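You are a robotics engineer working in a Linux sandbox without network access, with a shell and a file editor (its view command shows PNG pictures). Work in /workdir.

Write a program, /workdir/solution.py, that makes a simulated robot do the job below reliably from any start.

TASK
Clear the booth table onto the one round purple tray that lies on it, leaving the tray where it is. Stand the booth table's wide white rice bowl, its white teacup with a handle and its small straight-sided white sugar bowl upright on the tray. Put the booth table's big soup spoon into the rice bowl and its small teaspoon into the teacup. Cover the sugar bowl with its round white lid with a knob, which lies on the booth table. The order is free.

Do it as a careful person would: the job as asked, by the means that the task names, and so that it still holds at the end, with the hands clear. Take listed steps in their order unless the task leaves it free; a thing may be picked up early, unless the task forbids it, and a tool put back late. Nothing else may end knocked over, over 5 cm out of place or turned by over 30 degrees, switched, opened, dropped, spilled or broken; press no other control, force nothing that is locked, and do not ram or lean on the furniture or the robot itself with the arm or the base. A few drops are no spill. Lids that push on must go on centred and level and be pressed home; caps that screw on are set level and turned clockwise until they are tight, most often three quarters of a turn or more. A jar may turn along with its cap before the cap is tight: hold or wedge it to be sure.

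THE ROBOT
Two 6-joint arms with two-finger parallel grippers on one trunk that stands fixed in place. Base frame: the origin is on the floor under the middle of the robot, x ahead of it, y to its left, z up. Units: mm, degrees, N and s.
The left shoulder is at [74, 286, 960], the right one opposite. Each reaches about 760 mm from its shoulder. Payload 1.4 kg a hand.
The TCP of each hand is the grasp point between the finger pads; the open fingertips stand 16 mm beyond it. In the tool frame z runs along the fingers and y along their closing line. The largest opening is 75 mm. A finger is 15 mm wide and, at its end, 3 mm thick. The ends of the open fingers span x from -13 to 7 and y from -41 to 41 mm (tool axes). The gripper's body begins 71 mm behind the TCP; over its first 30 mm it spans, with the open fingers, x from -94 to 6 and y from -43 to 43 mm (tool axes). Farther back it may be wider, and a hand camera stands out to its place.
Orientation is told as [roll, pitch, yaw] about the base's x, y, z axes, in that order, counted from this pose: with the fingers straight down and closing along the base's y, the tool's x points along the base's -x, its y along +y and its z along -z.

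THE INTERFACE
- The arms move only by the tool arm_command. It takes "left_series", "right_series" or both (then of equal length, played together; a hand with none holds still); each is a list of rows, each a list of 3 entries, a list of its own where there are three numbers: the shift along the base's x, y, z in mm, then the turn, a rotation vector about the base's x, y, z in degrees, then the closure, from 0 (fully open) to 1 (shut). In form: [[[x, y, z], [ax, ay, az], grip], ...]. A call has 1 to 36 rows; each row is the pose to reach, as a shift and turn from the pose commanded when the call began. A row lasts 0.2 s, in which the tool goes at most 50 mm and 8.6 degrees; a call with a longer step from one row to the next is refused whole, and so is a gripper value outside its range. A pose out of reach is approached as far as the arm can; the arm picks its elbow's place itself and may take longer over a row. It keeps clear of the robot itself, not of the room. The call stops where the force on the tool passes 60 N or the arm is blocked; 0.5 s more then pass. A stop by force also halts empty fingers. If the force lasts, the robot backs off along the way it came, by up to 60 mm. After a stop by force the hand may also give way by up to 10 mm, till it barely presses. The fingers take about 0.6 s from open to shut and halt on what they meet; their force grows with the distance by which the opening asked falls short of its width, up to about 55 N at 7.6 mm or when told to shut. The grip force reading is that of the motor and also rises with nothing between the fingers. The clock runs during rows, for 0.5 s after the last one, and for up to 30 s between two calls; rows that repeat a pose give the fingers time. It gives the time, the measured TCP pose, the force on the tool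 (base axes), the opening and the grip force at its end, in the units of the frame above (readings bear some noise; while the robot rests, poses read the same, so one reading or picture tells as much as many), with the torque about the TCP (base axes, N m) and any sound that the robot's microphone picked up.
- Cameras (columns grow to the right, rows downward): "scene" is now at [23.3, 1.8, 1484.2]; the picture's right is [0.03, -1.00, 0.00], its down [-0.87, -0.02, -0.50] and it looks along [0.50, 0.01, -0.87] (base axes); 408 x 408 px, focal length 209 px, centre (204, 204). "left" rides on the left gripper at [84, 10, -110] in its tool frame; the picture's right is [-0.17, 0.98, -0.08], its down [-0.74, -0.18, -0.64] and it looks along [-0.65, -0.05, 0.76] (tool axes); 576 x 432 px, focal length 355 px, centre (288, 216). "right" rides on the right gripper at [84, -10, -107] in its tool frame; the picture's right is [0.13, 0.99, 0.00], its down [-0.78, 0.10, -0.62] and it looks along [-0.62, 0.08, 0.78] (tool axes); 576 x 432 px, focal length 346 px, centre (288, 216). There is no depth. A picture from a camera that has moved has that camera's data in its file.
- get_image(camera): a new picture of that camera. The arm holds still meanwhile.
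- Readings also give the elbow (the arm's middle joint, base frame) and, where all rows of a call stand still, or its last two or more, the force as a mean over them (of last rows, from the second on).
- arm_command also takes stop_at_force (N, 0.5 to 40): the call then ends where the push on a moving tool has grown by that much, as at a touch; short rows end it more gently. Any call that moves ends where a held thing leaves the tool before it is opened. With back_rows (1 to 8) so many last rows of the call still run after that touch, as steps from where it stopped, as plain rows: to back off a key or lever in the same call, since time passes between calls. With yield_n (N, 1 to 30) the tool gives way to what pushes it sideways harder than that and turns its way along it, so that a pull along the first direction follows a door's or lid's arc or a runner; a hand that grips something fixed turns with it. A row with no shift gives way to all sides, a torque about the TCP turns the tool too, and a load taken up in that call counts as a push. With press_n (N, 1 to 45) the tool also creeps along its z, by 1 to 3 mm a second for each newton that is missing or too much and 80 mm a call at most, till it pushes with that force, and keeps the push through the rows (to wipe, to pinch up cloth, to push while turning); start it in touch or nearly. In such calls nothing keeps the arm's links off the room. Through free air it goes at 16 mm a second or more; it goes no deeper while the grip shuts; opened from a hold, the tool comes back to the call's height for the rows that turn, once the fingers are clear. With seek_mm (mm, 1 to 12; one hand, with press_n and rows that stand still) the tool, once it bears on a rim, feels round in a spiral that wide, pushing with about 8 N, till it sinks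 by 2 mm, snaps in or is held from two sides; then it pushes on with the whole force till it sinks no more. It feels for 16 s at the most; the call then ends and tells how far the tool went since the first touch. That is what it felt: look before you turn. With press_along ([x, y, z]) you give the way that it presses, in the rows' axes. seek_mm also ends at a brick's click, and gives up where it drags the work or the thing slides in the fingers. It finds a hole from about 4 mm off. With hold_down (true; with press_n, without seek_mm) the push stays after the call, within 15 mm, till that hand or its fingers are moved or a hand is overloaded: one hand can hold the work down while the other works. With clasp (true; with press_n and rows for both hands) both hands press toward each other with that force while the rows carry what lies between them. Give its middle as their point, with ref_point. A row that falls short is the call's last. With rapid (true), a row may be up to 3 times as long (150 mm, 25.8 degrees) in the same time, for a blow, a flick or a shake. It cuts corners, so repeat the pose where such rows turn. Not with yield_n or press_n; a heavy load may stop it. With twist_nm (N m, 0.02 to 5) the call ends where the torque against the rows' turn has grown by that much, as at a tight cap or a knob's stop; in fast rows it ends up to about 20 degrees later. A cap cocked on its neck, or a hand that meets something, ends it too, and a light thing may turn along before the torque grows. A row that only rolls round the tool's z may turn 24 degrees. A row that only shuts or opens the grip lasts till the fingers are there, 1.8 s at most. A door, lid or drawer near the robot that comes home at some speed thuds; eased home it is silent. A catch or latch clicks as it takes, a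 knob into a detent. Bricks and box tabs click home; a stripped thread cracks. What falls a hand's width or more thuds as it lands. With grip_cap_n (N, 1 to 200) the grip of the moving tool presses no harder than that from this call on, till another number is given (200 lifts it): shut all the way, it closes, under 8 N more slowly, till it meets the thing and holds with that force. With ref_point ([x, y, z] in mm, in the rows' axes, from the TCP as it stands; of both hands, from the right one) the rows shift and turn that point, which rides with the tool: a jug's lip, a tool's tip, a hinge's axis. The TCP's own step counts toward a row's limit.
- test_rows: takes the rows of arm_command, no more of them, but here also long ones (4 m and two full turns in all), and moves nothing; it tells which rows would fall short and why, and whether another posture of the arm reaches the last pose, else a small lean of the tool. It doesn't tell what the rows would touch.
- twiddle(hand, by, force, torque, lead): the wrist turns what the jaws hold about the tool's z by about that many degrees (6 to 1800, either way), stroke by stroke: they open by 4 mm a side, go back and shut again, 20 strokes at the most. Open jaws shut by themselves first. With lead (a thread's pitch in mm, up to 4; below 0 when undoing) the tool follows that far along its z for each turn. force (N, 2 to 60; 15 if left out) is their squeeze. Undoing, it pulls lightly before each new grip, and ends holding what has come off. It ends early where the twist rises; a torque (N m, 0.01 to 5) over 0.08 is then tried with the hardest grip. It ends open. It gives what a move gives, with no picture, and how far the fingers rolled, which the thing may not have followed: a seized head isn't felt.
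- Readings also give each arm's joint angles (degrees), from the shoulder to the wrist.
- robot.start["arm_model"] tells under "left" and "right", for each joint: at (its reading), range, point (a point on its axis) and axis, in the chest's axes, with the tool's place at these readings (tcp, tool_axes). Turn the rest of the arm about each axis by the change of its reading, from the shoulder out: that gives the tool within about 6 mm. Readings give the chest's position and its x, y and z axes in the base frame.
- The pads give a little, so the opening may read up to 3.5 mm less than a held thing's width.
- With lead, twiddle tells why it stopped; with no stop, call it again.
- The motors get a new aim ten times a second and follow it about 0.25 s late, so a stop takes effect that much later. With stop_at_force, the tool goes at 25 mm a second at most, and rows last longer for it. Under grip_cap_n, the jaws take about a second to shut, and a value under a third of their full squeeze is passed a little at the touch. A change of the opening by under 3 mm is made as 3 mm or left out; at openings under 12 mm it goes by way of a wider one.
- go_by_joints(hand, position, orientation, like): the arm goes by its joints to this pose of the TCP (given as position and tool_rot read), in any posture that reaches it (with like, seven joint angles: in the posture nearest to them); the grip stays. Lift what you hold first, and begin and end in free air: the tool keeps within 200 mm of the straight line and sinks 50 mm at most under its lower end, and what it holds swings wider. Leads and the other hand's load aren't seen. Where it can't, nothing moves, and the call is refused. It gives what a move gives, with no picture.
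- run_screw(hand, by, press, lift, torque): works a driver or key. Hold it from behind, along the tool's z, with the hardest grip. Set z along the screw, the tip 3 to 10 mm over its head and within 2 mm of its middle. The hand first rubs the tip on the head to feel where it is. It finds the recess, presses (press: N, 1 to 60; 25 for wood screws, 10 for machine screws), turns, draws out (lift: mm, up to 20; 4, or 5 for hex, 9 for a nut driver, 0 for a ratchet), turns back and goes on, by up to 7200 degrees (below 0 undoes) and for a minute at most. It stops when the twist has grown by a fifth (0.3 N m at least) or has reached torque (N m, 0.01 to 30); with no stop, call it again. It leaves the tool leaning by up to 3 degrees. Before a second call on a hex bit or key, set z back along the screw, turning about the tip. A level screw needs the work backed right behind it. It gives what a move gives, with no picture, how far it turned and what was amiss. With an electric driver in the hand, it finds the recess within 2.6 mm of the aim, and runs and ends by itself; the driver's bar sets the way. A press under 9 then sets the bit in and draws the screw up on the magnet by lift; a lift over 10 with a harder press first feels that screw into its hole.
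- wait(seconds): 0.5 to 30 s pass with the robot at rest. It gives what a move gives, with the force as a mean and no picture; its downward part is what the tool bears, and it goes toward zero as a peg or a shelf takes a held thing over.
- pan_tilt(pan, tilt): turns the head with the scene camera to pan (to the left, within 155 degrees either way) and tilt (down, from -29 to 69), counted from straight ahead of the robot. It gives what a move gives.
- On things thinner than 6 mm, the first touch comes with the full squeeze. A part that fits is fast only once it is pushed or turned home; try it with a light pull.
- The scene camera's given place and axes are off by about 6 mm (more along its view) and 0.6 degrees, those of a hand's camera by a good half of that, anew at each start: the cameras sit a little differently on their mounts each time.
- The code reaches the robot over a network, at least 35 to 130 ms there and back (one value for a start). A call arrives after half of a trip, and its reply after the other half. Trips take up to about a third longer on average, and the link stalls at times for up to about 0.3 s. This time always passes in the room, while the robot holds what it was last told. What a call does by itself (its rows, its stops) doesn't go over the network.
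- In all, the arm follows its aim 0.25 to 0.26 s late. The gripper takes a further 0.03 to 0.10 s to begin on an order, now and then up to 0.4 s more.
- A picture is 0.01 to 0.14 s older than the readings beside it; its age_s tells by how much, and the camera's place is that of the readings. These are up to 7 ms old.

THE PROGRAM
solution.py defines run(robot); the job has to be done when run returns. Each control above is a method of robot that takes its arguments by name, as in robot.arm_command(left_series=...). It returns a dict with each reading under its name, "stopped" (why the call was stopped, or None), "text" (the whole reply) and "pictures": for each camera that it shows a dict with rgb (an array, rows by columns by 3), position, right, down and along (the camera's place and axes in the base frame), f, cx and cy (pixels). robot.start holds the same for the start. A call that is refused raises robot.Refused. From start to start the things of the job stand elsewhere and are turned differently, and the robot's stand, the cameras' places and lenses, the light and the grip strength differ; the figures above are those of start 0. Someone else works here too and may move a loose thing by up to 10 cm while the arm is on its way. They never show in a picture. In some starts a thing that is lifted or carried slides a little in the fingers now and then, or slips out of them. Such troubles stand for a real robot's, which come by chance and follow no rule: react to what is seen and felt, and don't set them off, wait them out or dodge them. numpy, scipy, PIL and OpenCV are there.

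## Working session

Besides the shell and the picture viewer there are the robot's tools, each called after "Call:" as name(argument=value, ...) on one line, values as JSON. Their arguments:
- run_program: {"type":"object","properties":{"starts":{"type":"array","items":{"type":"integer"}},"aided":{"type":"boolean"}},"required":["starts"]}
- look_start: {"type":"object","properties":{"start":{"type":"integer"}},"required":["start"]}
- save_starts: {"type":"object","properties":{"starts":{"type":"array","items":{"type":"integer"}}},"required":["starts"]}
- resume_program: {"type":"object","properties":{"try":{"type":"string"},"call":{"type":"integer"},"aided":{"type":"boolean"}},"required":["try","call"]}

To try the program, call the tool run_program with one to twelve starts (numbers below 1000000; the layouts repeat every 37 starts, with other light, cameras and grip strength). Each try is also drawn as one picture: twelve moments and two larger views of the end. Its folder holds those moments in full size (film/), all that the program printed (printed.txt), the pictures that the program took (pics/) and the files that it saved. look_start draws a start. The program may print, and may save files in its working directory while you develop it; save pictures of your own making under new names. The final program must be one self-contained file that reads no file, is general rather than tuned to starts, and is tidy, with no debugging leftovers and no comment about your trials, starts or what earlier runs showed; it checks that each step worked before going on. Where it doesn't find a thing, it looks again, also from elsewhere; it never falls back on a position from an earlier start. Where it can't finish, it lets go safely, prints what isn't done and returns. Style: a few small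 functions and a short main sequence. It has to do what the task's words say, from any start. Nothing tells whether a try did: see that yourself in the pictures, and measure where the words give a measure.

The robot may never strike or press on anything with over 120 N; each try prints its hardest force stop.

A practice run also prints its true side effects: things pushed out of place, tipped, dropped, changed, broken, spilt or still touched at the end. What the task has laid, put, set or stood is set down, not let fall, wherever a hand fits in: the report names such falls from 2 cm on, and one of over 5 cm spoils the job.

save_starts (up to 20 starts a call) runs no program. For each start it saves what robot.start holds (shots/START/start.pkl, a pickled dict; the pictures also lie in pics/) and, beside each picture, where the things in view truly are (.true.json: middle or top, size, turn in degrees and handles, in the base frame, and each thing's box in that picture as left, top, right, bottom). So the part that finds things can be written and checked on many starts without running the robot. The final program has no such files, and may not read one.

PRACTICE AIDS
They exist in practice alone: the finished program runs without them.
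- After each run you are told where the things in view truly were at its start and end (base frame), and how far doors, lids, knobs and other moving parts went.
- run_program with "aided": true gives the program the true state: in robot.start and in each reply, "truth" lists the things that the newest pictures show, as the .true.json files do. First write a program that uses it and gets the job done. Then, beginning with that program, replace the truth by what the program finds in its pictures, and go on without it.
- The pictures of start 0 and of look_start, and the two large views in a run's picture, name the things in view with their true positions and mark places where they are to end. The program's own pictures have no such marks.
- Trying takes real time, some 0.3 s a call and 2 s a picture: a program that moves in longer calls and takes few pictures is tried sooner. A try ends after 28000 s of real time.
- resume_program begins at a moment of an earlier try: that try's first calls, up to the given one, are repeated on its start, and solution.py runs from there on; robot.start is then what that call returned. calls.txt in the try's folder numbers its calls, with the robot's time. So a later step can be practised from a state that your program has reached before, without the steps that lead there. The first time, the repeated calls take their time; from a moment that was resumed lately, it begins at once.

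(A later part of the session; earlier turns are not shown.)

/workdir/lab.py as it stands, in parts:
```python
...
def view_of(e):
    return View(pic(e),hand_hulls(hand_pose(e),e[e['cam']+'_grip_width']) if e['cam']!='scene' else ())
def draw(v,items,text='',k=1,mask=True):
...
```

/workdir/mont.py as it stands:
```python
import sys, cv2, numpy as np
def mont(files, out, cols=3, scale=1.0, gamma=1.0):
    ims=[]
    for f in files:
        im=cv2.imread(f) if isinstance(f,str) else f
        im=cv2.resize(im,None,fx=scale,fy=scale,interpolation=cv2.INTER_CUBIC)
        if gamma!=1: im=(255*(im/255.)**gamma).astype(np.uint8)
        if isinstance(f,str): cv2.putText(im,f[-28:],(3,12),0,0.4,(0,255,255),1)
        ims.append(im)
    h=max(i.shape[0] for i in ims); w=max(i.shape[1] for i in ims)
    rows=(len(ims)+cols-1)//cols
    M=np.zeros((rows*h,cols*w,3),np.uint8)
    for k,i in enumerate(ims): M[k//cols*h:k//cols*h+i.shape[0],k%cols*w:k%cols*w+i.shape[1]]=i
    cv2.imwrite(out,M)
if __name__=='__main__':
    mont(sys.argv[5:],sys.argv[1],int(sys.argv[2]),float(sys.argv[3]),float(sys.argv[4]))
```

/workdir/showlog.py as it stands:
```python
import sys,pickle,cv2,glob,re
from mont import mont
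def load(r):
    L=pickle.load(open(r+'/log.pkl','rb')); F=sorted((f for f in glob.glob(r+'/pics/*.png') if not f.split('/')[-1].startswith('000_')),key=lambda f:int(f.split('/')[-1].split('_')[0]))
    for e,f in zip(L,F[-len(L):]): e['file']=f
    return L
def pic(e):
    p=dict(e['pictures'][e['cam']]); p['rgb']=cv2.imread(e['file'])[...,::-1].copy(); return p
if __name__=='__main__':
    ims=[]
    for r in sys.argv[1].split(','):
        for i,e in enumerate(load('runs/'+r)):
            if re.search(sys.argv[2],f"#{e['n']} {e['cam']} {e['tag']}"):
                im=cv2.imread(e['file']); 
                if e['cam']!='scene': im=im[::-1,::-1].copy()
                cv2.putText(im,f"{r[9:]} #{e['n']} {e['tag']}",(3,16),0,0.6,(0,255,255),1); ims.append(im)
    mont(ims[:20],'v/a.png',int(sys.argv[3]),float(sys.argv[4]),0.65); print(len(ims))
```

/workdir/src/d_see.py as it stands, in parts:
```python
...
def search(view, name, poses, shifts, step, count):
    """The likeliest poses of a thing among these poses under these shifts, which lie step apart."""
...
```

```bash
cd /workdir && cat > sl.py <<'E'
from lab import *
ims=[]
for r in sys.argv[1].split(','):
  for r in sorted(glob.glob('runs/'+r)):
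    for e in load(r):
        if re.search(sys.argv[2],f"#{e['n']} {e['cam']} {e['tag']}"):
            k=float(sys.argv[4]); im=draw(view_of(e),[(n,P,(0,255,0) if n!='lid' else (0,0,255)) for n,P,s,w in e['found']],'',k,False)
            cv2.putText(im,f"{r[14:]} #{e['n']} {e['tag']}",(3,14),0,0.5,(0,255,255),1); ims.append(im)
mont(ims[:24],'v/a.png',int(sys.argv[3])); print(len(ims))
E
grep "^#" runs/012_start0/trace.txt | cut -c1-190; python3 sl.py 012_start0 "." 6 0.53
```

```text
#   4 survey sugar bowl 0.77 [449.6  19.9 781.2] yaw 0 tilt [0. 0.] ([444.0, 28.0, 782.0], 61.0, 0, [749.0, 814.0])
#   4 survey teacup 0.73 [ 355.5 -136.3  779.7] yaw 0 tilt [0. 0.] ([350.0, -115.0, 780.0], 103.0, 0, [749.0, 811.0])
#   4 survey rice bowl 0.66 [ 505.7 -215.5  778.7] yaw 0 tilt [0. 0.] ([500.0, -204.0, 779.0], -30.0, 0, [749.0, 809.0])
#   6 observe lid 0.78 [ 600.8 -342.2  773. ] yaw -0 tilt [-1.9  2. ] ([596.0, -339.0, 768.0], 43.0, 0, [750.0, 786.0])
#   9 observe soup spoon 0.54 [542.  267.5 766.7] yaw -129 tilt [-0.4  0.3] ([543.0, 274.0, 759.0], -132.0, 0, [749.0, 768.0])
#   11 observe teaspoon 0.40 [303.3 190.2 749.5] yaw 6 tilt [ 0.  -0.5] ([264.0, 190.0, 757.0], -174.0, 0, [749.0, 764.0])
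#   13 observe teacup 0.78 [ 350.3 -120.   794.3] yaw 0 tilt [0.3 3.9] ([350.0, -115.0, 780.0], 103.0, 0, [749.0, 811.0])
#   13 handle teacup 0.78 [ 352.3 -120.1  794.2] yaw 105 tilt [0. 0.] ([350.0, -115.0, 780.0], 103.0, 0, [749.0, 811.0])
# 13 MOVE sugar bowl right 0.8  [-30.  10.  35.] [15. 10. 35.]
#   16 observe tray 0.57 [751.7 -40.  776.4] yaw -0 tilt [ 0.2 -2.9] ([746.0, -49.0, 764.0], 61.0, 0, [749.0, 778.0])
#   18 observe sugar bowl 0.86 [446.   45.2 793.3] yaw -0 tilt [ 1.9 -3.6] ([444.0, 28.0, 782.0], 61.0, 0, [749.0, 814.0])
#   20 observe sugar bowl 0.55 [440.7  40.6 789. ] yaw -0 tilt [ 0.5 -2.4] ([444.0, 28.0, 782.0], 61.0, 0, [749.0, 814.0])
#   22 observe sugar bowl 0.51 [441.1  40.6 790.6] yaw -0 tilt [ 0.7 -3.6] ([444.0, 28.0, 782.0], 61.0, 0, [749.0, 814.0])
#   24 gripped 6.8 sugar bowl 0.00 [437.5  39.  789.9] yaw -0 tilt [-0.3  0.2] ([443.0, 29.0, 783.0], 59.0, 2, [749.0, 817.0])
#   26 held sugar bowl 0.37 [433.2  40.6 804.4] yaw 3 tilt [-0.5 -1.4] ([438.0, 27.0, 795.0], 60.0, 3, [759.0, 830.0])
#   28 held sugar bowl 0.86 [812.5 -96.6 749.3] yaw 56 tilt [-7.9 19.9] ([617.0, -93.0, 816.0], 104.0, 6, [779.0, 854.0])
#   33 down sugar bowl 0.00 [622.  -80.1 785.4] yaw 55 tilt [-1.5  1.9] ([420.0, -81.0, 793.0], 105.0, 14, [751.0, 836.0])
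#   39 survey sugar bowl 0.77 [427.1 -92.6 780.7] yaw 0 tilt [0. 0.] ([422.0, -83.0, 782.0], 104.0, 0, [749.0, 814.0])
#   39 survey teacup 0.69 [ 344.2 -142.3  779.2] yaw 0 tilt [0. 0.] ([339.0, -121.0, 780.0], 100.0, 0, [749.0, 811.0])
#   39 survey rice bowl 0.67 [ 500.6 -218.3  778.2] yaw 0 tilt [0. 0.] ([495.0, -207.0, 779.0], -29.0, 0, [749.0, 810.0])
# 39 MOVE rice bowl right 0.0  [ 90. -18.   0.] [135. -18.   0.]
#   41 observe tray 0.45 [697.2 -40.3 777.3] yaw -0 tilt [ 0.6 -4.8] ([695.0, -55.0, 764.0], 59.0, 0, [749.0, 778.0])
#   43 observe rice bowl 0.79 [ 502.9 -203.6  788.1] yaw -0 tilt [ 1.1 -2.5] ([495.0, -207.0, 779.0], -29.0, 0, [749.0, 810.0])
#   45 observe rice bowl 0.62 [ 498.7 -202.2  791.4] yaw -0 tilt [ 0.9 -0.7] ([495.0, -207.0, 779.0], -29.0, 0, [749.0, 810.0])
#   47 observe rice bowl 0.61 [ 499.4 -201.6  790.6] yaw -0 tilt [ 1.3 -1. ] ([495.0, -207.0, 779.0], -29.0, 0, [749.0, 810.0])
#   49 gripped 3.8 rice bowl 0.00 [ 497.  -202.   790.3] yaw -0 tilt [0.  0.2] ([497.0, -209.0, 780.0], -30.0, 1, [749.0, 811.0])
#   51 held rice bowl 0.56 [ 491.5 -206.   800.3] yaw -0 tilt [0.7 1.1] ([487.0, -211.0, 790.0], -31.0, 4, [754.0, 826.0])
#   53 held rice bowl 0.58 [585.3  27.8 821.2] yaw 44 tilt [-1.2  2.4] ([583.0, 15.0, 808.0], 13.0, 5, [771.0, 846.0])
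#   57 down rice bowl 0.00 [590.4  28.9 797.3] yaw 45 tilt [-0.5  0.8] ([588.0, 18.0, 785.0], 14.0, 3, [750.0, 820.0])
#   63 survey sugar bowl 0.77 [427.2 -92.6 780.7] yaw 0 tilt [0. 0.] ([422.0, -83.0, 782.0], 104.0, 0, [749.0, 814.0])
#   63 survey teacup 0.67 [ 344.6 -142.4  779.2] yaw 0 tilt [0. 0.] ([339.0, -121.0, 780.0], 100.0, 0, [749.0, 811.0])
#   63 survey rice bowl 0.67 [596.5   6.3 778.2] yaw 0 tilt [0. 0.] ([585.0, 16.0, 783.0], 14.0, 0, [753.0, 813.0])
# 63 MOVE teacup right 0.1  [ 15.   5. -12.] [-90.   5. -12.]
#   65 observe tray 0.46 [698.9 -46.4 774.4] yaw 0 tilt [-0.7 -3.8] ([696.0, -54.0, 764.0], 59.0, 0, [749.0, 778.0])
#   67 observe teacup 0.82 [ 342.6 -123.6  793. ] yaw 105 tilt [ 2.4 -3.6] ([339.0, -121.0, 780.0], 100.0, 0, [749.0, 811.0])
#   67 handle teacup 0.80 [ 340.7 -124.8  792.9] yaw 101 tilt [0. 0.] ([339.0, -121.0, 780.0], 100.0, 0, [749.0, 811.0])
#   69 observe teacup 0.65 [ 339.4 -130.1  785.1] yaw 101 tilt [ 1.9 -3.9] ([339.0, -121.0, 780.0], 100.0, 0, [749.0, 811.0])
#   71 observe teacup 0.61 [ 338.8 -130.9  785.3] yaw 100 tilt [-0.6 -5.6] ([339.0, -121.0, 780.0], 100.0, 0, [749.0, 811.0])
#   73 gripped 5.7 teacup 0.00 [ 332.4 -129.5  786.2] yaw 101 tilt [0.3 0.5] ([335.0, -123.0, 781.0], 104.0, 1, [749.0, 813.0])
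#   75 held teacup 0.59 [ 340.1 -130.5  794.6] yaw 100 tilt [ 0.9 -4.9] ([340.0, -126.0, 795.0], 103.0, 5, [759.0, 831.0])
#   77 held teacup 0.60 [ 621.2 -153.8  813.8] yaw -0 tilt [-2.7  1.7] ([623.0, -159.0, 809.0], 3.0, 10, [767.0, 851.0])
#   82 down teacup 0.00 [ 625.3 -151.7  795.8] yaw -0 tilt [-0.7  0.1] ([629.0, -155.0, 792.0], 3.0, 9, [750.0, 834.0])
#   88 survey sugar bowl 0.77 [426.7 -92.6 781.3] yaw 0 tilt [0. 0.] ([422.0, -83.0, 782.0], 104.0, 0, [749.0, 814.0])
#   88 survey teacup 0.62 [ 620.5 -166.5  779.8] yaw 0 tilt [0. 0.] ([623.0, -153.0, 784.0], 5.0, 0, [753.0, 815.0])
#   88 survey rice bowl 0.67 [596.    6.3 778.8] yaw 0 tilt [0. 0.] ([585.0, 16.0, 783.0], 14.0, 0, [753.0, 813.0])
# 88 MOVE lid right 0.0  [90.  0.  0.] [90.  0.  0.]
#   90 observe sugar bowl 0.84 [426.6 -71.8 791.6] yaw 45 tilt [ 1.4 -3.6] ([422.0, -83.0, 782.0], 104.0, 0, [749.0, 814.0])
#   92 observe lid 0.75 [ 604.3 -340.8  779.5] yaw -0 tilt [-0.6  1.6] ([596.0, -339.0, 768.0], 43.0, 0, [750.0, 786.0])
# 92 FAILED the lid has moved
#   97 survey sugar bowl 0.77 [426.7 -92.6 781.3] yaw 0 tilt [0. 0.] ([422.0, -83.0, 782.0], 104.0, 0, [749.0, 814.0])
#   97 survey teacup 0.63 [ 620.7 -166.5  779.8] yaw 0 tilt [0. 0.] ([623.0, -153.0, 784.0], 5.0, 0, [753.0, 815.0])
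#   97 survey rice bowl 0.67 [596.    6.3 778.8] yaw 0 tilt [0. 0.] ([585.0, 16.0, 783.0], 14.0, 0, [753.0, 813.0])
#   99 observe lid 0.78 [ 600.4 -342.9  772.3] yaw 0 tilt [2.1 0.8] ([596.0, -339.0, 768.0], 43.0, 0, [750.0, 786.0])
# 99 MOVE lid right 0.2  [-120.    0.  -15.] [-75.   0. -15.]
#   101 observe sugar bowl 0.86 [426.  -75.  791.3] yaw 45 tilt [ 0.8 -0.4] ([422.0, -83.0, 782.0], 104.0, 0, [749.0, 814.0])
#   103 observe lid 0.76 [ 604.7 -342.1  772.4] yaw -0 tilt [-1.6  2.2] ([596.0, -339.0, 768.0], 43.0, 0, [750.0, 786.0])
#   105 observe lid 0.73 [ 599.9 -338.1  770.9] yaw -0 tilt [ 0.5 -1.1] ([596.0, -339.0, 768.0], 43.0, 0, [750.0, 786.0])
#   107 observe lid 0.75 [ 598.5 -337.4  772.7] yaw 0 tilt [-1.2 -2.8] ([596.0, -339.0, 768.0], 43.0, 0, [750.0, 786.0])
#   109 gripped 18.9 lid 0.00 [ 596.5 -336.4  772.6] yaw 0 tilt [0.  0.4] ([596.0, -338.0, 768.0], 43.0, 0, [750.0, 786.0])
#   111 held lid 0.63 [ 600.2 -340.1  793.7] yaw 1 tilt [-5.3  7. ] ([597.0, -340.0, 788.0], 43.0, 0, [770.0, 806.0])
#   113 held lid 0.64 [425.6 -79.3 859.9] yaw 46 tilt [1.8 1.6] ([426.0, -88.0, 857.0], 87.0, 7, [834.0, 880.0])
#   113 under sugar bowl 0.38 [421.  -71.8 797.7] yaw 45 tilt [0.8 1.1] ([422.0, -83.0, 782.0], 104.0, 0, [749.0, 814.0])
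#   115 held lid 0.58 [420.2 -73.9 861.1] yaw 47 tilt [-2.7  2.8] ([420.0, -84.0, 857.0], 88.0, 6, [835.0, 879.0])
#   115 under sugar bowl 0.30 [419.3 -68.9 795.8] yaw 45 tilt [1.2 0.6] ([422.0, -83.0, 782.0], 104.0, 0, [749.0, 814.0])
# 115 FAILED the sugar bowl is not under the lid
37
```

View /workdir/v/a.png

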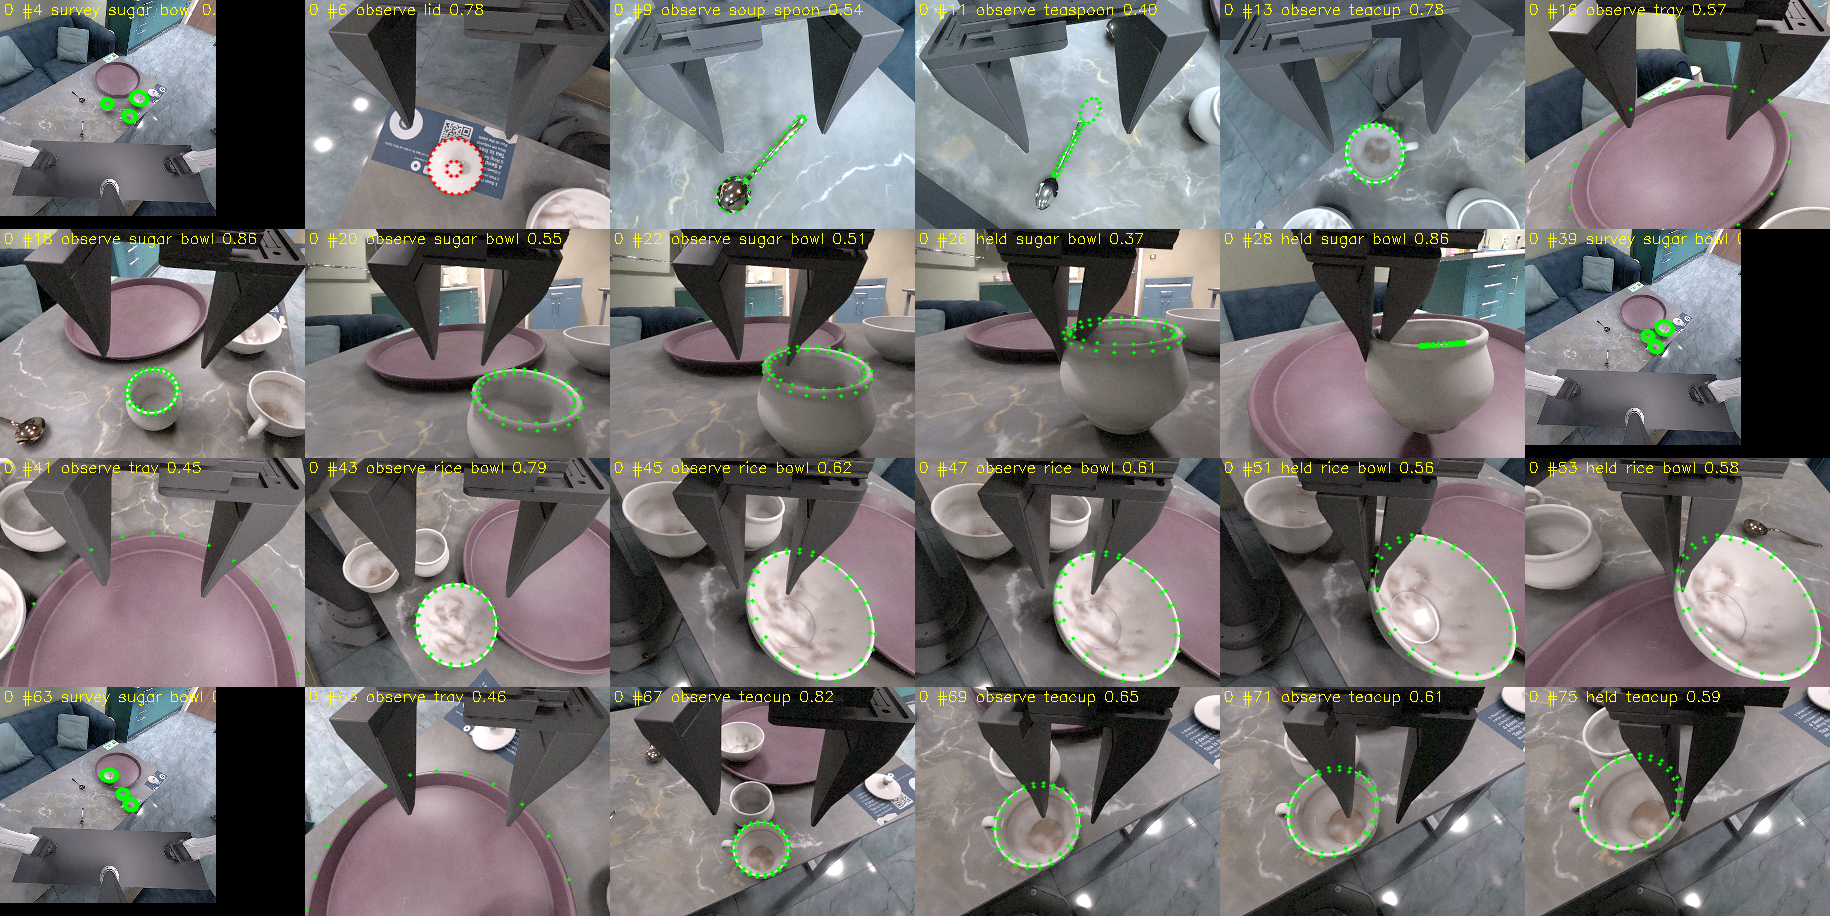

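```bash
cd /workdir && wc -l src/*.py && cat build.sh && cat src/a_head.py src/b_plan.py
```

```text
  206 src/a_head.py
  264 src/b_plan.py
   81 src/c_arm.py
  206 src/d_see.py
   50 src/dev.py
  326 src/e_job.py
 1133 total
cat src/{a_head,b_plan,d_see,c_arm,e_job,dev}.py $1 > solution.py && python3 -c "import runpy; runpy.run_path('solution.py')"
"""Clears the booth table onto its tray: three dishes, the sugar bowl's lid and two spoons.

Lengths are in mm, angles in degrees; poses are 4x4 matrices in the base frame.
"""
import itertools
from dataclasses import dataclass, field

import cv2
import numpy as np
from scipy import ndimage, spatial
from scipy.spatial.transform import Rotation

UP = np.array([0.0, 0.0, 1.0])
SHOULDERS = {"left": np.array([60.0, 300.0, 960.0]), "right": np.array([60.0, -300.0, 960.0])}
SHOULDER_OUT, UPPER_ARM, FOREARM, WRIST, ELBOW_BEND = 20.0, 264.0, 252.2, 74.0, 13.76
WRIST_IN_TOOL = np.array([-44.0, 0.0, -166.3])
JOINT_LOW = np.array([-145.0, -85.0, 27.0, -85.5, -85.0, -115.0])
JOINT_HIGH = np.array([145.0, 115.0, 168.0, 85.5, 85.0, 115.0])
JOINT_LAG = np.array([0.22, 0.8, 0.4, 0.3, 0.33, 0.3])
PLATE_MIDDLE, PLATE_HALF = np.array([40.0, 0.0, 873.0]), np.array([120.0, 415.0, 24.0])
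MAX_OPENING, GRASP_OPENING, SAG = 75.0, 36.0, 1.5


@dataclass(frozen=True)
class Round:
    """A round thing: the radius, height and half thickness of its rim, its widest radius and its top."""
    rim: float
    height: float
    lip: float
    radius: float
    top: float
    flare: float = 0.0


@dataclass(frozen=True)
class Spoon:
    """A spoon lies along its x axis, head ahead; pitch and seat tell how it rests in its dish."""
    length: float
    top: float
    head: tuple
    handle: tuple
    grip_at: float
    pitch: float
    seat: tuple


SHAPES = {
    "tray": Round(200.0, 27.0, 2.0, 202.0, 29.0),
    "rice bowl": Round(60.3, 58.0, 2.0, 62.5, 60.0, flare=18.0),
    "teacup": Round(41.2, 60.2, 1.8, 43.0, 62.0, flare=5.0),
    "sugar bowl": Round(36.7, 63.0, 2.2, 44.5, 65.0, flare=-10.0),
    "lid": Round(37.5, 8.5, 1.5, 39.0, 36.0),
    "teaspoon": Spoon(140.0, 14.0, (22.0, 14.3), (4.2, 2.0), -30.0, 52.0, (2.0, 33.0)),
    "soup spoon": Spoon(177.0, 18.0, (23.5, 22.5), (5.5, 2.5), -42.0, 35.0, (5.0, 28.0)),
}
DISHES = ("rice bowl", "teacup", "sugar bowl")
SPOONS = ("teaspoon", "soup spoon")
HOMES = {"lid": "sugar bowl", "teaspoon": "teacup", "soup spoon": "rice bowl"}
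TABLE_HEIGHT, TRAY_FLOOR, TRAY_USABLE = 750.0, 4.0, 126.0
LID_SEAT, KNOB_HEIGHT = 58.0, 31.0
LEAST_SCORE = {"tray": 0.25, "lid": 0.5, "teaspoon": 0.38, "soup spoon": 0.38}


class Failed(Exception):
    """A step did not work."""


@dataclass
class World:
    """What is known: each thing's pose, the bare places on the table, and the tool poses that led to nothing."""
    poses: dict = field(default_factory=dict)
    bare: np.ndarray = field(default_factory=lambda: np.empty((0, 3)))
    failed: list = field(default_factory=list)

    @property
    def table(self):
        return self.poses["tray"][2, 3] if "tray" in self.poses else TABLE_HEIGHT

    def shift(self, by):
        """Each camera and posture sees the whole table a little elsewhere."""
        self.poses = {name: shifted(pose, by) for name, pose in self.poses.items()}
        self.bare = self.bare + by


# ---------------------------------------------------------------- geometry

def frame(xyz=(0.0, 0.0, 0.0), order="Z", *angles):
    """Poses from places and intrinsic Euler angles; the arguments broadcast."""
    xyz = np.asarray(xyz, float)
    *angles, _ = np.broadcast_arrays(*(angles or (0.0,)), xyz[..., 0])
    turn = Rotation.from_euler(order, np.stack(angles, -1).reshape(-1, len(order)), degrees=True)
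    out = np.zeros(angles[0].shape + (4, 4))
    out[..., :3, :3] = turn.as_matrix().reshape(angles[0].shape + (3, 3))
    out[..., :3, 3], out[..., 3, 3] = xyz, 1.0
    return out


def tool(xyz, yaw, side, lean):
    """Tool poses: lean points the fingers away from the camera's side, side along their closing line."""
    return frame(xyz, "ZXY", yaw, side, 180.0 - np.asarray(lean))


def tool_angles(pose):
    yaw, side, pitch = Rotation.from_matrix(pose[:3, :3]).as_euler("ZXY", degrees=True)
    return np.array([yaw, side, wrap(180.0 - pitch)])


def wrap(angle):
    return (angle + 180.0) % 360.0 - 180.0


def heading(vector):
    return np.degrees(np.arctan2(vector[..., 1], vector[..., 0]))


def level_vector(angle):
    angle = np.radians(angle)
    return np.stack([np.cos(angle), np.sin(angle), np.zeros_like(angle)], -1)


def norm(vector):
    return np.linalg.norm(vector, axis=-1)


def unit(vector):
    return vector / (norm(vector)[..., None] + 1e-9)


def place(pose):
    return pose[..., :3, 3]


def apart(a, b):
    """The level distance between two poses."""
    return norm(a[..., :2, 3] - b[..., :2, 3])


def shifted(pose, shift):
    out = np.array(pose)
    out[..., :3, 3] += shift
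    return out


def carried(pose, points):
    """Points given in a pose's own axes, in the base frame."""
    return points @ np.swapaxes(pose[..., :3, :3], -1, -2) + pose[..., None, :3, 3]


def turn_between(a, b):
    return Rotation.from_matrix(b[..., :3, :3] @ np.swapaxes(a[..., :3, :3], -1, -2)).as_rotvec(degrees=True)


def stepped(pose, shift, turn):
    out = shifted(pose, shift)
    out[:3, :3] = Rotation.from_rotvec(turn, degrees=True).as_matrix() @ pose[:3, :3]
    return out


def tilt_between(a, b):
    """The turn that brings the z axis of one pose to that of another."""
    axis = np.cross(a[:3, 2], b[:3, 2])
    return unit(axis) * np.degrees(np.arctan2(norm(axis), a[:3, 2] @ b[:3, 2]))


def combinations(*ranges):
    return [grid.ravel().astype(float) for grid in np.meshgrid(*ranges, indexing="ij")]


def grid(middle, reach, step, heights=(0,)):
    x, y, z = combinations(np.arange(-reach, reach + 1, step), np.arange(-reach, reach + 1, step), heights)
    return middle + np.column_stack([x, y, z])[np.hypot(x, y) <= reach]


def joints_of(hand, pose):
    """The joint angles for tool poses; beyond reach the elbow comes out straight."""
    x, y, z = (pose[..., :3, k] for k in range(3))
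    wrist = place(pose) + pose[..., :3, :3] @ WRIST_IN_TOOL - SHOULDERS[hand]
    out = level_vector(heading(wrist))
    pitch = np.arctan2((z * out).sum(-1), z[..., 2]) % (2 * np.pi)
    swing = np.arcsin(np.clip((z * np.cross(UP, out)).sum(-1), -1, 1))
    back = np.cos(pitch)[..., None] * out - np.sin(pitch)[..., None] * UP
    roll = np.arctan2((back * y).sum(-1), (back * x).sum(-1))
    far = norm(wrist[..., :2]) - SHOULDER_OUT - WRIST * np.sin(pitch)
    high = wrist[..., 2] - WRIST * np.cos(pitch)
    bend = np.arccos(np.clip((far ** 2 + high ** 2 - UPPER_ARM ** 2 - FOREARM ** 2) / (2 * UPPER_ARM * FOREARM), -1, 1))
    shoulder = np.arctan2(far, high) - np.arctan2(FOREARM * np.sin(bend), UPPER_ARM + FOREARM * np.cos(bend))
    elbow = bend + np.radians(ELBOW_BEND)
    return np.degrees(np.stack([np.radians(heading(wrist)), shoulder, elbow, pitch - shoulder - elbow, swing, roll], -1))


def pose_of(hand, joints):
    """The tool poses for joint angles."""
    base, shoulder, elbow, wrist, swing, roll = np.moveaxis(joints, -1, 0)
    return (frame(SHOULDERS[hand], "Z", base) @ frame((SHOULDER_OUT, 0, 0), "Y", shoulder)
            @ frame(UPPER_ARM * UP, "Y", elbow - ELBOW_BEND) @ frame(FOREARM * UP, "Y", wrist + ELBOW_BEND)
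            @ frame(WRIST * UP, "XZ", -swing, -roll) @ frame(-WRIST_IN_TOOL))


def within_reach(hand, path):
    """The same poses, drawn toward the shoulder or tipped where a joint would pass its limit."""
    pulls = np.arange(0, 160, 4.0)
    inward = level_vector(heading(SHOULDERS[hand] - place(path)))
    joints = joints_of(hand, np.array([shifted(path, pull * inward) for pull in pulls]))
    allowed = np.clip(joints, JOINT_LOW, JOINT_HIGH)
    best = (norm(joints - allowed) + pulls[:, None] / 10).argmin(0)
    return pose_of(hand, allowed[best, range(len(path))])

# ---------------------------------------------------------------- planning

def hand_balls(opening):
    """Balls (x, y, z, radius in tool axes) that cover the hand; the first four are the fingers' ends."""
    fingers = [(-3, 2, 8, 8), (-6, 4, -8, 11), (-4, 9, -32, 14), (-24, 7, -32, 13), (-4, 13, -56, 17), (-40, 10, -56, 16)]
    balls = [(x, side * (opening / 2 + y), z, r) for x, y, z, r in fingers for side in (-1, 1)]
    balls += [(x, y, -82, 20) for x in (-76, -12) for y in (-28, 0, 28)]
    return np.array(balls + [(-44, 0, -125, 38), (-44, 0, -175, 42), (20, 0, -120, 12), (55, 0, -118, 14), (90, 0, -116, 24)], float)


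def thing_balls(name):
    """Balls (x, y, z, radius in its own axes) that cover a thing."""
    shape = SHAPES[name]
    if name in SPOONS:
        return np.array([(x * shape.length, 0, 9, 8) for x in np.linspace(-0.46, 0.4, 7)])
    ring = (shape.radius - 12) * level_vector(np.arange(0, 360, 30.0)) + (shape.top - 12) * UP
    foot = 18 * level_vector(np.arange(0, 360, 90.0)) + 12 * UP
    handle = [(57, 0, 45), (50, 0, 30)] if name == "teacup" else np.empty((0, 3))
    if name == "lid":
        ring[:, 2] = 12
    return np.pad(np.vstack([ring, foot, handle]), ((0, 0), (0, 1)), constant_values=12)


def gap_to(name, pose, points):
    """The distances of points from a thing."""
    local, shape = (points - place(pose)) @ pose[:3, :3], SHAPES[name]
    if name in SPOONS:
        local[..., 0] -= np.clip(local[..., 0], -shape.length / 2, shape.length / 2)
        return norm(local - 6 * UP) - 12
    out, over = norm(local[..., :2]) - shape.radius, local[..., 2] - shape.top
    if name == "tray":
        out = np.abs(out + 7) - 7
    gap = np.hypot(np.maximum(out, 0), np.maximum(over, 0)) + np.minimum(np.maximum(out, over), 0)
    return np.minimum(gap, norm(local - (52, 0, 41)) - 18) if name == "teacup" else gap


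def plate_gap(points):
    return norm(np.maximum(np.abs(points - PLATE_MIDDLE) - PLATE_HALF, 0))


def clearance(world, pose, balls, skip=(), table=True):
    """The least gap between balls that ride on each pose and the things, the table and the robot's plate."""
    points = carried(pose, balls[:, :3])
    gap = plate_gap(points) - 5
    if table:
        gap = np.minimum(gap, points[..., 2] - world.table + 8)
    for name, where in world.poses.items():
        if name not in skip:
            gap = np.minimum(gap, gap_to(name, where, points))
    return (gap - balls[:, 3]).min(-1)


def crowding(gap, least=6.0, ample=24.0):
    return np.where(gap < least, np.inf, 2.0 * (np.maximum(ample - gap, 0) / (ample - least)) ** 2)


def strain(hand, pose):
    """How near to the joints' limits tool poses are; infinite beyond them."""
    joints = joints_of(hand, pose)
    room = np.minimum(joints - JOINT_LOW, JOINT_HIGH - joints)
    return np.where(room.min(-1) < 0, np.inf, (np.maximum(1 - room / (10, 10, 25, 8, 20, 10), 0) ** 2).sum(-1))


def doubt(world, poses):
    """A cost for tool poses like those that have led to nothing."""
    return sum(1.5 * np.exp(-((poses - pose)[..., :3, :3] ** 2).sum((-1, -2)) / 0.4 - (apart(poses, pose) / 70) ** 2)
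               for pose in world.failed)


def hand_cost(world, hand, name, poses):
    """The cost of tool poses in which a hand takes or leaves the named thing."""
    cost = strain(hand, poses) + 0.3 * strain(hand, shifted(poses, 30 * UP)) + doubt(world, poses)
    fit = np.isfinite(cost)
    balls = hand_balls(GRASP_OPENING)
    cost[fit] += crowding(np.minimum(clearance(world, poses[fit], balls[4:], (name,)),
                                     clearance(world, poses[fit], balls[:4], (name, HOMES.get(name)), table=False)))
    return cost


def holds_of(name):
    """The ways to hold a thing, as tool poses in its own axes, and their costs."""
    shape = SHAPES[name]
    if name in SPOONS:
        along, yaw, lean = combinations((-15, 0, 22, 44), (0, 180), (-50, -40, -28, -14, 0, 10, 20, 30, 38))
        holds = tool((shape.grip_at + along)[:, None] * (1, 0, 0) + 7 * UP, yaw, 0, lean) @ frame((3, 0, -10))
        return holds, (lean / 35) ** 2 + (along / 20) ** 2
    if name == "lid":
        yaw, lean = combinations(range(0, 360, 15), range(-30, 56, 5))
        return tool(KNOB_HEIGHT * UP, yaw, 0, lean) @ frame((3, 0, -8)), (lean / 40) ** 2
    around, flip, lean = combinations(range(0, 360, 15), (-1, 1), (-25, -12, 0, 10, 20, 28, 35, 42, 48))
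    point = (shape.rim - 6 * np.tan(np.radians(shape.flare))) * level_vector(around) + (shape.top - 6) * UP
    by_handle = (name == "teacup") & (np.abs(wrap(around)) < 60)
    return tool(point, around + 90 * flip, flip * shape.flare, lean) @ frame((4, 0, 0)), np.where(by_handle, np.inf, (lean / 40) ** 2)


def grasps_of(name):
    """For each hold (columns) the tool poses that lead to it, and their costs: a spoon turns in line as the fingers shut."""
    holds, costs = holds_of(name)
    skew, roll = combinations(*(((0, -20, 20, -35, 35), (0, -15, 15, -28, 28)) if name in SPOONS else ((0,), (0,))))
    pinch = carried(holds, np.array([(-3, 0, 10)]))[:, 0]
    grasps = frame(pinch, "ZX", skew[:, None], roll[:, None]) @ frame(-pinch) @ holds
    return grasps, costs / 2 + ((skew / 15) ** 2 + (roll / 10) ** 2)[:, None]


def load_cost(world, name, poses):
    """The cost of leaving a thing in these poses, by how close it comes to others."""
    gap = clearance(world, poses, thing_balls(name), (name, HOMES.get(name)), table=False)
    return 0.3 * crowding(gap, 3.0, 15.0)


def seats_in(name, dish):
    """The poses in which a lid or spoon may be left on or in the dish with this pose, and their costs."""
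    if name == "lid":
        yaw = np.arange(0, 360, 15.0)
        return frame(place(dish) + LID_SEAT * UP, "Z", yaw), np.zeros(len(yaw))
    shape = SHAPES[name]
    yaw, steeper, roll = combinations(range(0, 360, 15), (0, 10), range(-60, 61, 15))
    head = place(dish) + shape.seat[0] * level_vector(yaw) + shape.seat[1] * UP
    poses = frame(head, "ZYX", yaw, shape.pitch + steeper, roll) @ frame((shape.head[0] - shape.length / 2, 0, -6))
    return poses, (roll / 35) ** 2 + steeper / 20


def standing(points, step=15):
    """Upright poses at these points, turned every way."""
    return frame(np.reshape(points, (-1, 1, 3)), "Z", np.arange(0, 360.0, step)).reshape(-1, 4, 4)


def pair_costs(world, hand, name, poses):
    """The costs of each hold (columns) on the thing in each of these poses (rows)."""
    holds, cost = holds_of(name)
    return hand_cost(world, hand, name, poses[:, None] @ holds) + cost / 2


@dataclass
class Move:
    """One hand takes a thing with a grasp, carries it with a hold and leaves it in the goal pose."""
    cost: float
    name: str
    hand: str
    grasp: np.ndarray
    hold: np.ndarray
    goal: np.ndarray
    final: bool


RELAY_COST = 3.0


def plan_move(world, name, goals, goal_costs):
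    """The best move to one of the goals, or else to a bare place from which a hand can take it there."""
    holds, (ways, way_costs), moves, grasps, take, leave = holds_of(name)[0], grasps_of(name), [], {}, {}, {}
    goal_costs = (goal_costs + load_cost(world, name, goals))[:, None]
    too_low = np.where((name in SPOONS) & (carried(holds, np.array([(-3, 0, 10)]))[:, 0, 0] > -25), np.inf, 0)
    for hand in SHOULDERS:
        costs = hand_cost(world, hand, name, world.poses[name] @ ways) + way_costs
        grasps[hand], take[hand] = ways[costs.argmin(0), range(len(holds))], costs.min(0)
        leave[hand] = pair_costs(world, hand, name, goals) + goal_costs + too_low
        total = take[hand] + leave[hand]
        goal, k = np.unravel_index(total.argmin(), total.shape)
        moves.append(Move(total.min(), name, hand, grasps[hand][k], holds[k], goals[goal], True))
    if min(move.cost for move in moves) > RELAY_COST + min(cost.min() for cost in leave.values()) and len(world.bare):
        stops = standing(world.bare, 30 if name in SPOONS else 90)
        there = {hand: pair_costs(world, hand, name, stops) for hand in SHOULDERS}
        onward = np.min([(there[hand] + leave[hand].min(0)).min(1) for hand in SHOULDERS], 0)
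        onward = 1.2 * onward + crowding(clearance(world, stops, thing_balls(name), (name,), table=False), 20.0, 60.0)
        for hand in SHOULDERS:
            total = take[hand] + 0.3 * there[hand] + (onward + apart(stops, world.poses[name]) / 500)[:, None]
            stop, k = np.unravel_index(total.argmin(), total.shape)
            moves.append(Move(total.min() + RELAY_COST, name, hand, grasps[hand][k], holds[k], stops[stop], False))
    return min(moves, key=lambda move: move.cost)


def slot_costs(world, dish, slots):
    """How hard it is to stand a dish at each slot and to bring its lid or spoon there."""
    bare, total = World({"tray": world.poses["tray"]}), 0.0
    extra = next(name for name, home in HOMES.items() if home == dish)
    seats, seat_costs = seats_in(extra, np.eye(4))
    every = len(seats) if extra == "lid" else 2
    for name, goals, costs in ((dish, np.eye(4)[None], np.zeros(1)), (extra, seats[::every], seat_costs[::every])):
        poses, options = (frame(slots)[:, None] @ goals).reshape(-1, 4, 4), []
        for hand in SHOULDERS:
            take = pair_costs(bare, hand, name, world.poses[name][None])[0] if name in world.poses else np.zeros(1)
            take = np.minimum(take if name in SPOONS else take.min(), RELAY_COST)
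            leave = (pair_costs(bare, hand, name, poses) + take).min(1)
            options.append((leave.reshape(len(slots), -1) + costs).min(1))
        total = total + np.min(options, 0) * (2.0 if name == "lid" else 1.0)
    return total


def tray_slots(world):
    """The places on the half of the tray that faces the robot."""
    middle = place(world.poses["tray"])
    angle, out = combinations(np.arange(-110, 111, 10), (TRAY_USABLE, 100, 70, 35))
    return middle + out[:, None] * level_vector(heading(-middle) + angle) + TRAY_FLOOR * UP


def share_tray(world, dishes):
    """A slot for each of the dishes, clear of the others and easy to reach."""
    slots = tray_slots(world)
    options = {dish: slots if dish in dishes else place(world.poses[dish])[None] for dish in DISHES}
    index = dict(zip(DISHES, np.ix_(*(range(len(options[dish])) for dish in DISHES))))
    total = sum(slot_costs(world, dish, slots)[index[dish]] for dish in dishes)
    for a, b in itertools.combinations(DISHES, 2):
        if a in dishes or b in dishes:
            gap = norm(options[a][index[a]] - options[b][index[b]]) - SHAPES[a].radius - SHAPES[b].radius
            total = total + crowding(gap, 14.0, 45.0)
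    if not np.isfinite(total.min()):
        raise Failed("no room within reach on the tray")
    best = np.unravel_index(total.argmin(), total.shape)
    return {dish: options[dish][k] for dish, k in zip(DISHES, best) if dish in dishes}


def plan_dish(world, dishes):
    """The next move of a dish toward the tray; the one that will stand between the others goes first."""
    slots = share_tray(world, dishes)
    middle = np.mean([slots.get(dish, place(world.poses[dish])) for dish in DISHES], 0)
    moves = [plan_move(world, dish, standing(slot), 0.0) for dish, slot in slots.items()]
    return min(moves, key=lambda move: move.cost + norm(slots[move.name] - middle) / 20)


def arc(hand, start, end, height):
    """Poses from start to end that swing round the shoulder at this height at least, without tipping the hand."""
    def terms(pose):
        offset = place(pose) - SHOULDERS[hand]
        yaw, side, lean = tool_angles(pose)
        return np.array([heading(offset), norm(offset[:2]), pose[2, 3], wrap(yaw - heading(offset)), side, lean])

    corners = np.array([terms(start), terms(start), terms(end), terms(end)])
    corners[1:3, 2] = np.maximum(corners[1:3, 2], height)
    way = np.vstack([np.linspace(corners[k], corners[k + 1], count) for k, count in enumerate((8, 48, 8))])
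    points = SHOULDERS[hand] * (1, 1, 0) + way[:, 1:2] * level_vector(way[:, 0]) + way[:, 2:3] * UP
    return within_reach(hand, tool(points, way[:, 0] + way[:, 3], way[:, 4], way[:, 5]))


def plan_path(world, hand, start, end, balls, skip=()):
    """The lowest arc on which the hand and its load keep clear of everything."""
    best, best_gap = None, -np.inf
    for height in np.arange(min(start[2, 3], end[2, 3]), 1101.0, 10.0):
        path = arc(hand, start, end, height)
        gaps = clearance(world, path, balls, skip)
        ends = min(gaps[:8].min() - min(gaps[0], 20), gaps[-8:].min() - min(gaps[-1], 20)) + 28
        gap = min(gaps[8:-8].min(), ends)
        if gap > best_gap + 1:
            best, best_gap = path, gap
        if gap > 22:
            break
    if best_gap < 3:
        raise Failed("no clear way for the %s hand" % hand)
    return best



def plan_look(world, hand, sight, point, like=None):
    """The cost and pose in which a hand's camera sees a point well; sight is its line of view in tool axes."""
    yaw, side, lean = combinations(range(0, 360, 15), range(-40, 41, 10), range(-30, 41, 10))
    poses = tool(point, yaw, side, lean) @ frame(-sight[1])
    line = carried(poses, np.linspace(*sight, 12))
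    cost = (0.3 * strain(hand, poses) + doubt(world, poses) + 3 * (1 + unit(line[:, -1] - line[:, 0])[:, 2])
            + crowding(clearance(world, poses, hand_balls(MAX_OPENING)), 15.0, 40.0)
            + crowding(plate_gap(line).min(1), 10.0, 60.0))
    if like is not None:
        cost += (norm(turn_between(like, poses)) / 45) ** 2
    return cost.min(), poses[cost.argmin()]
```

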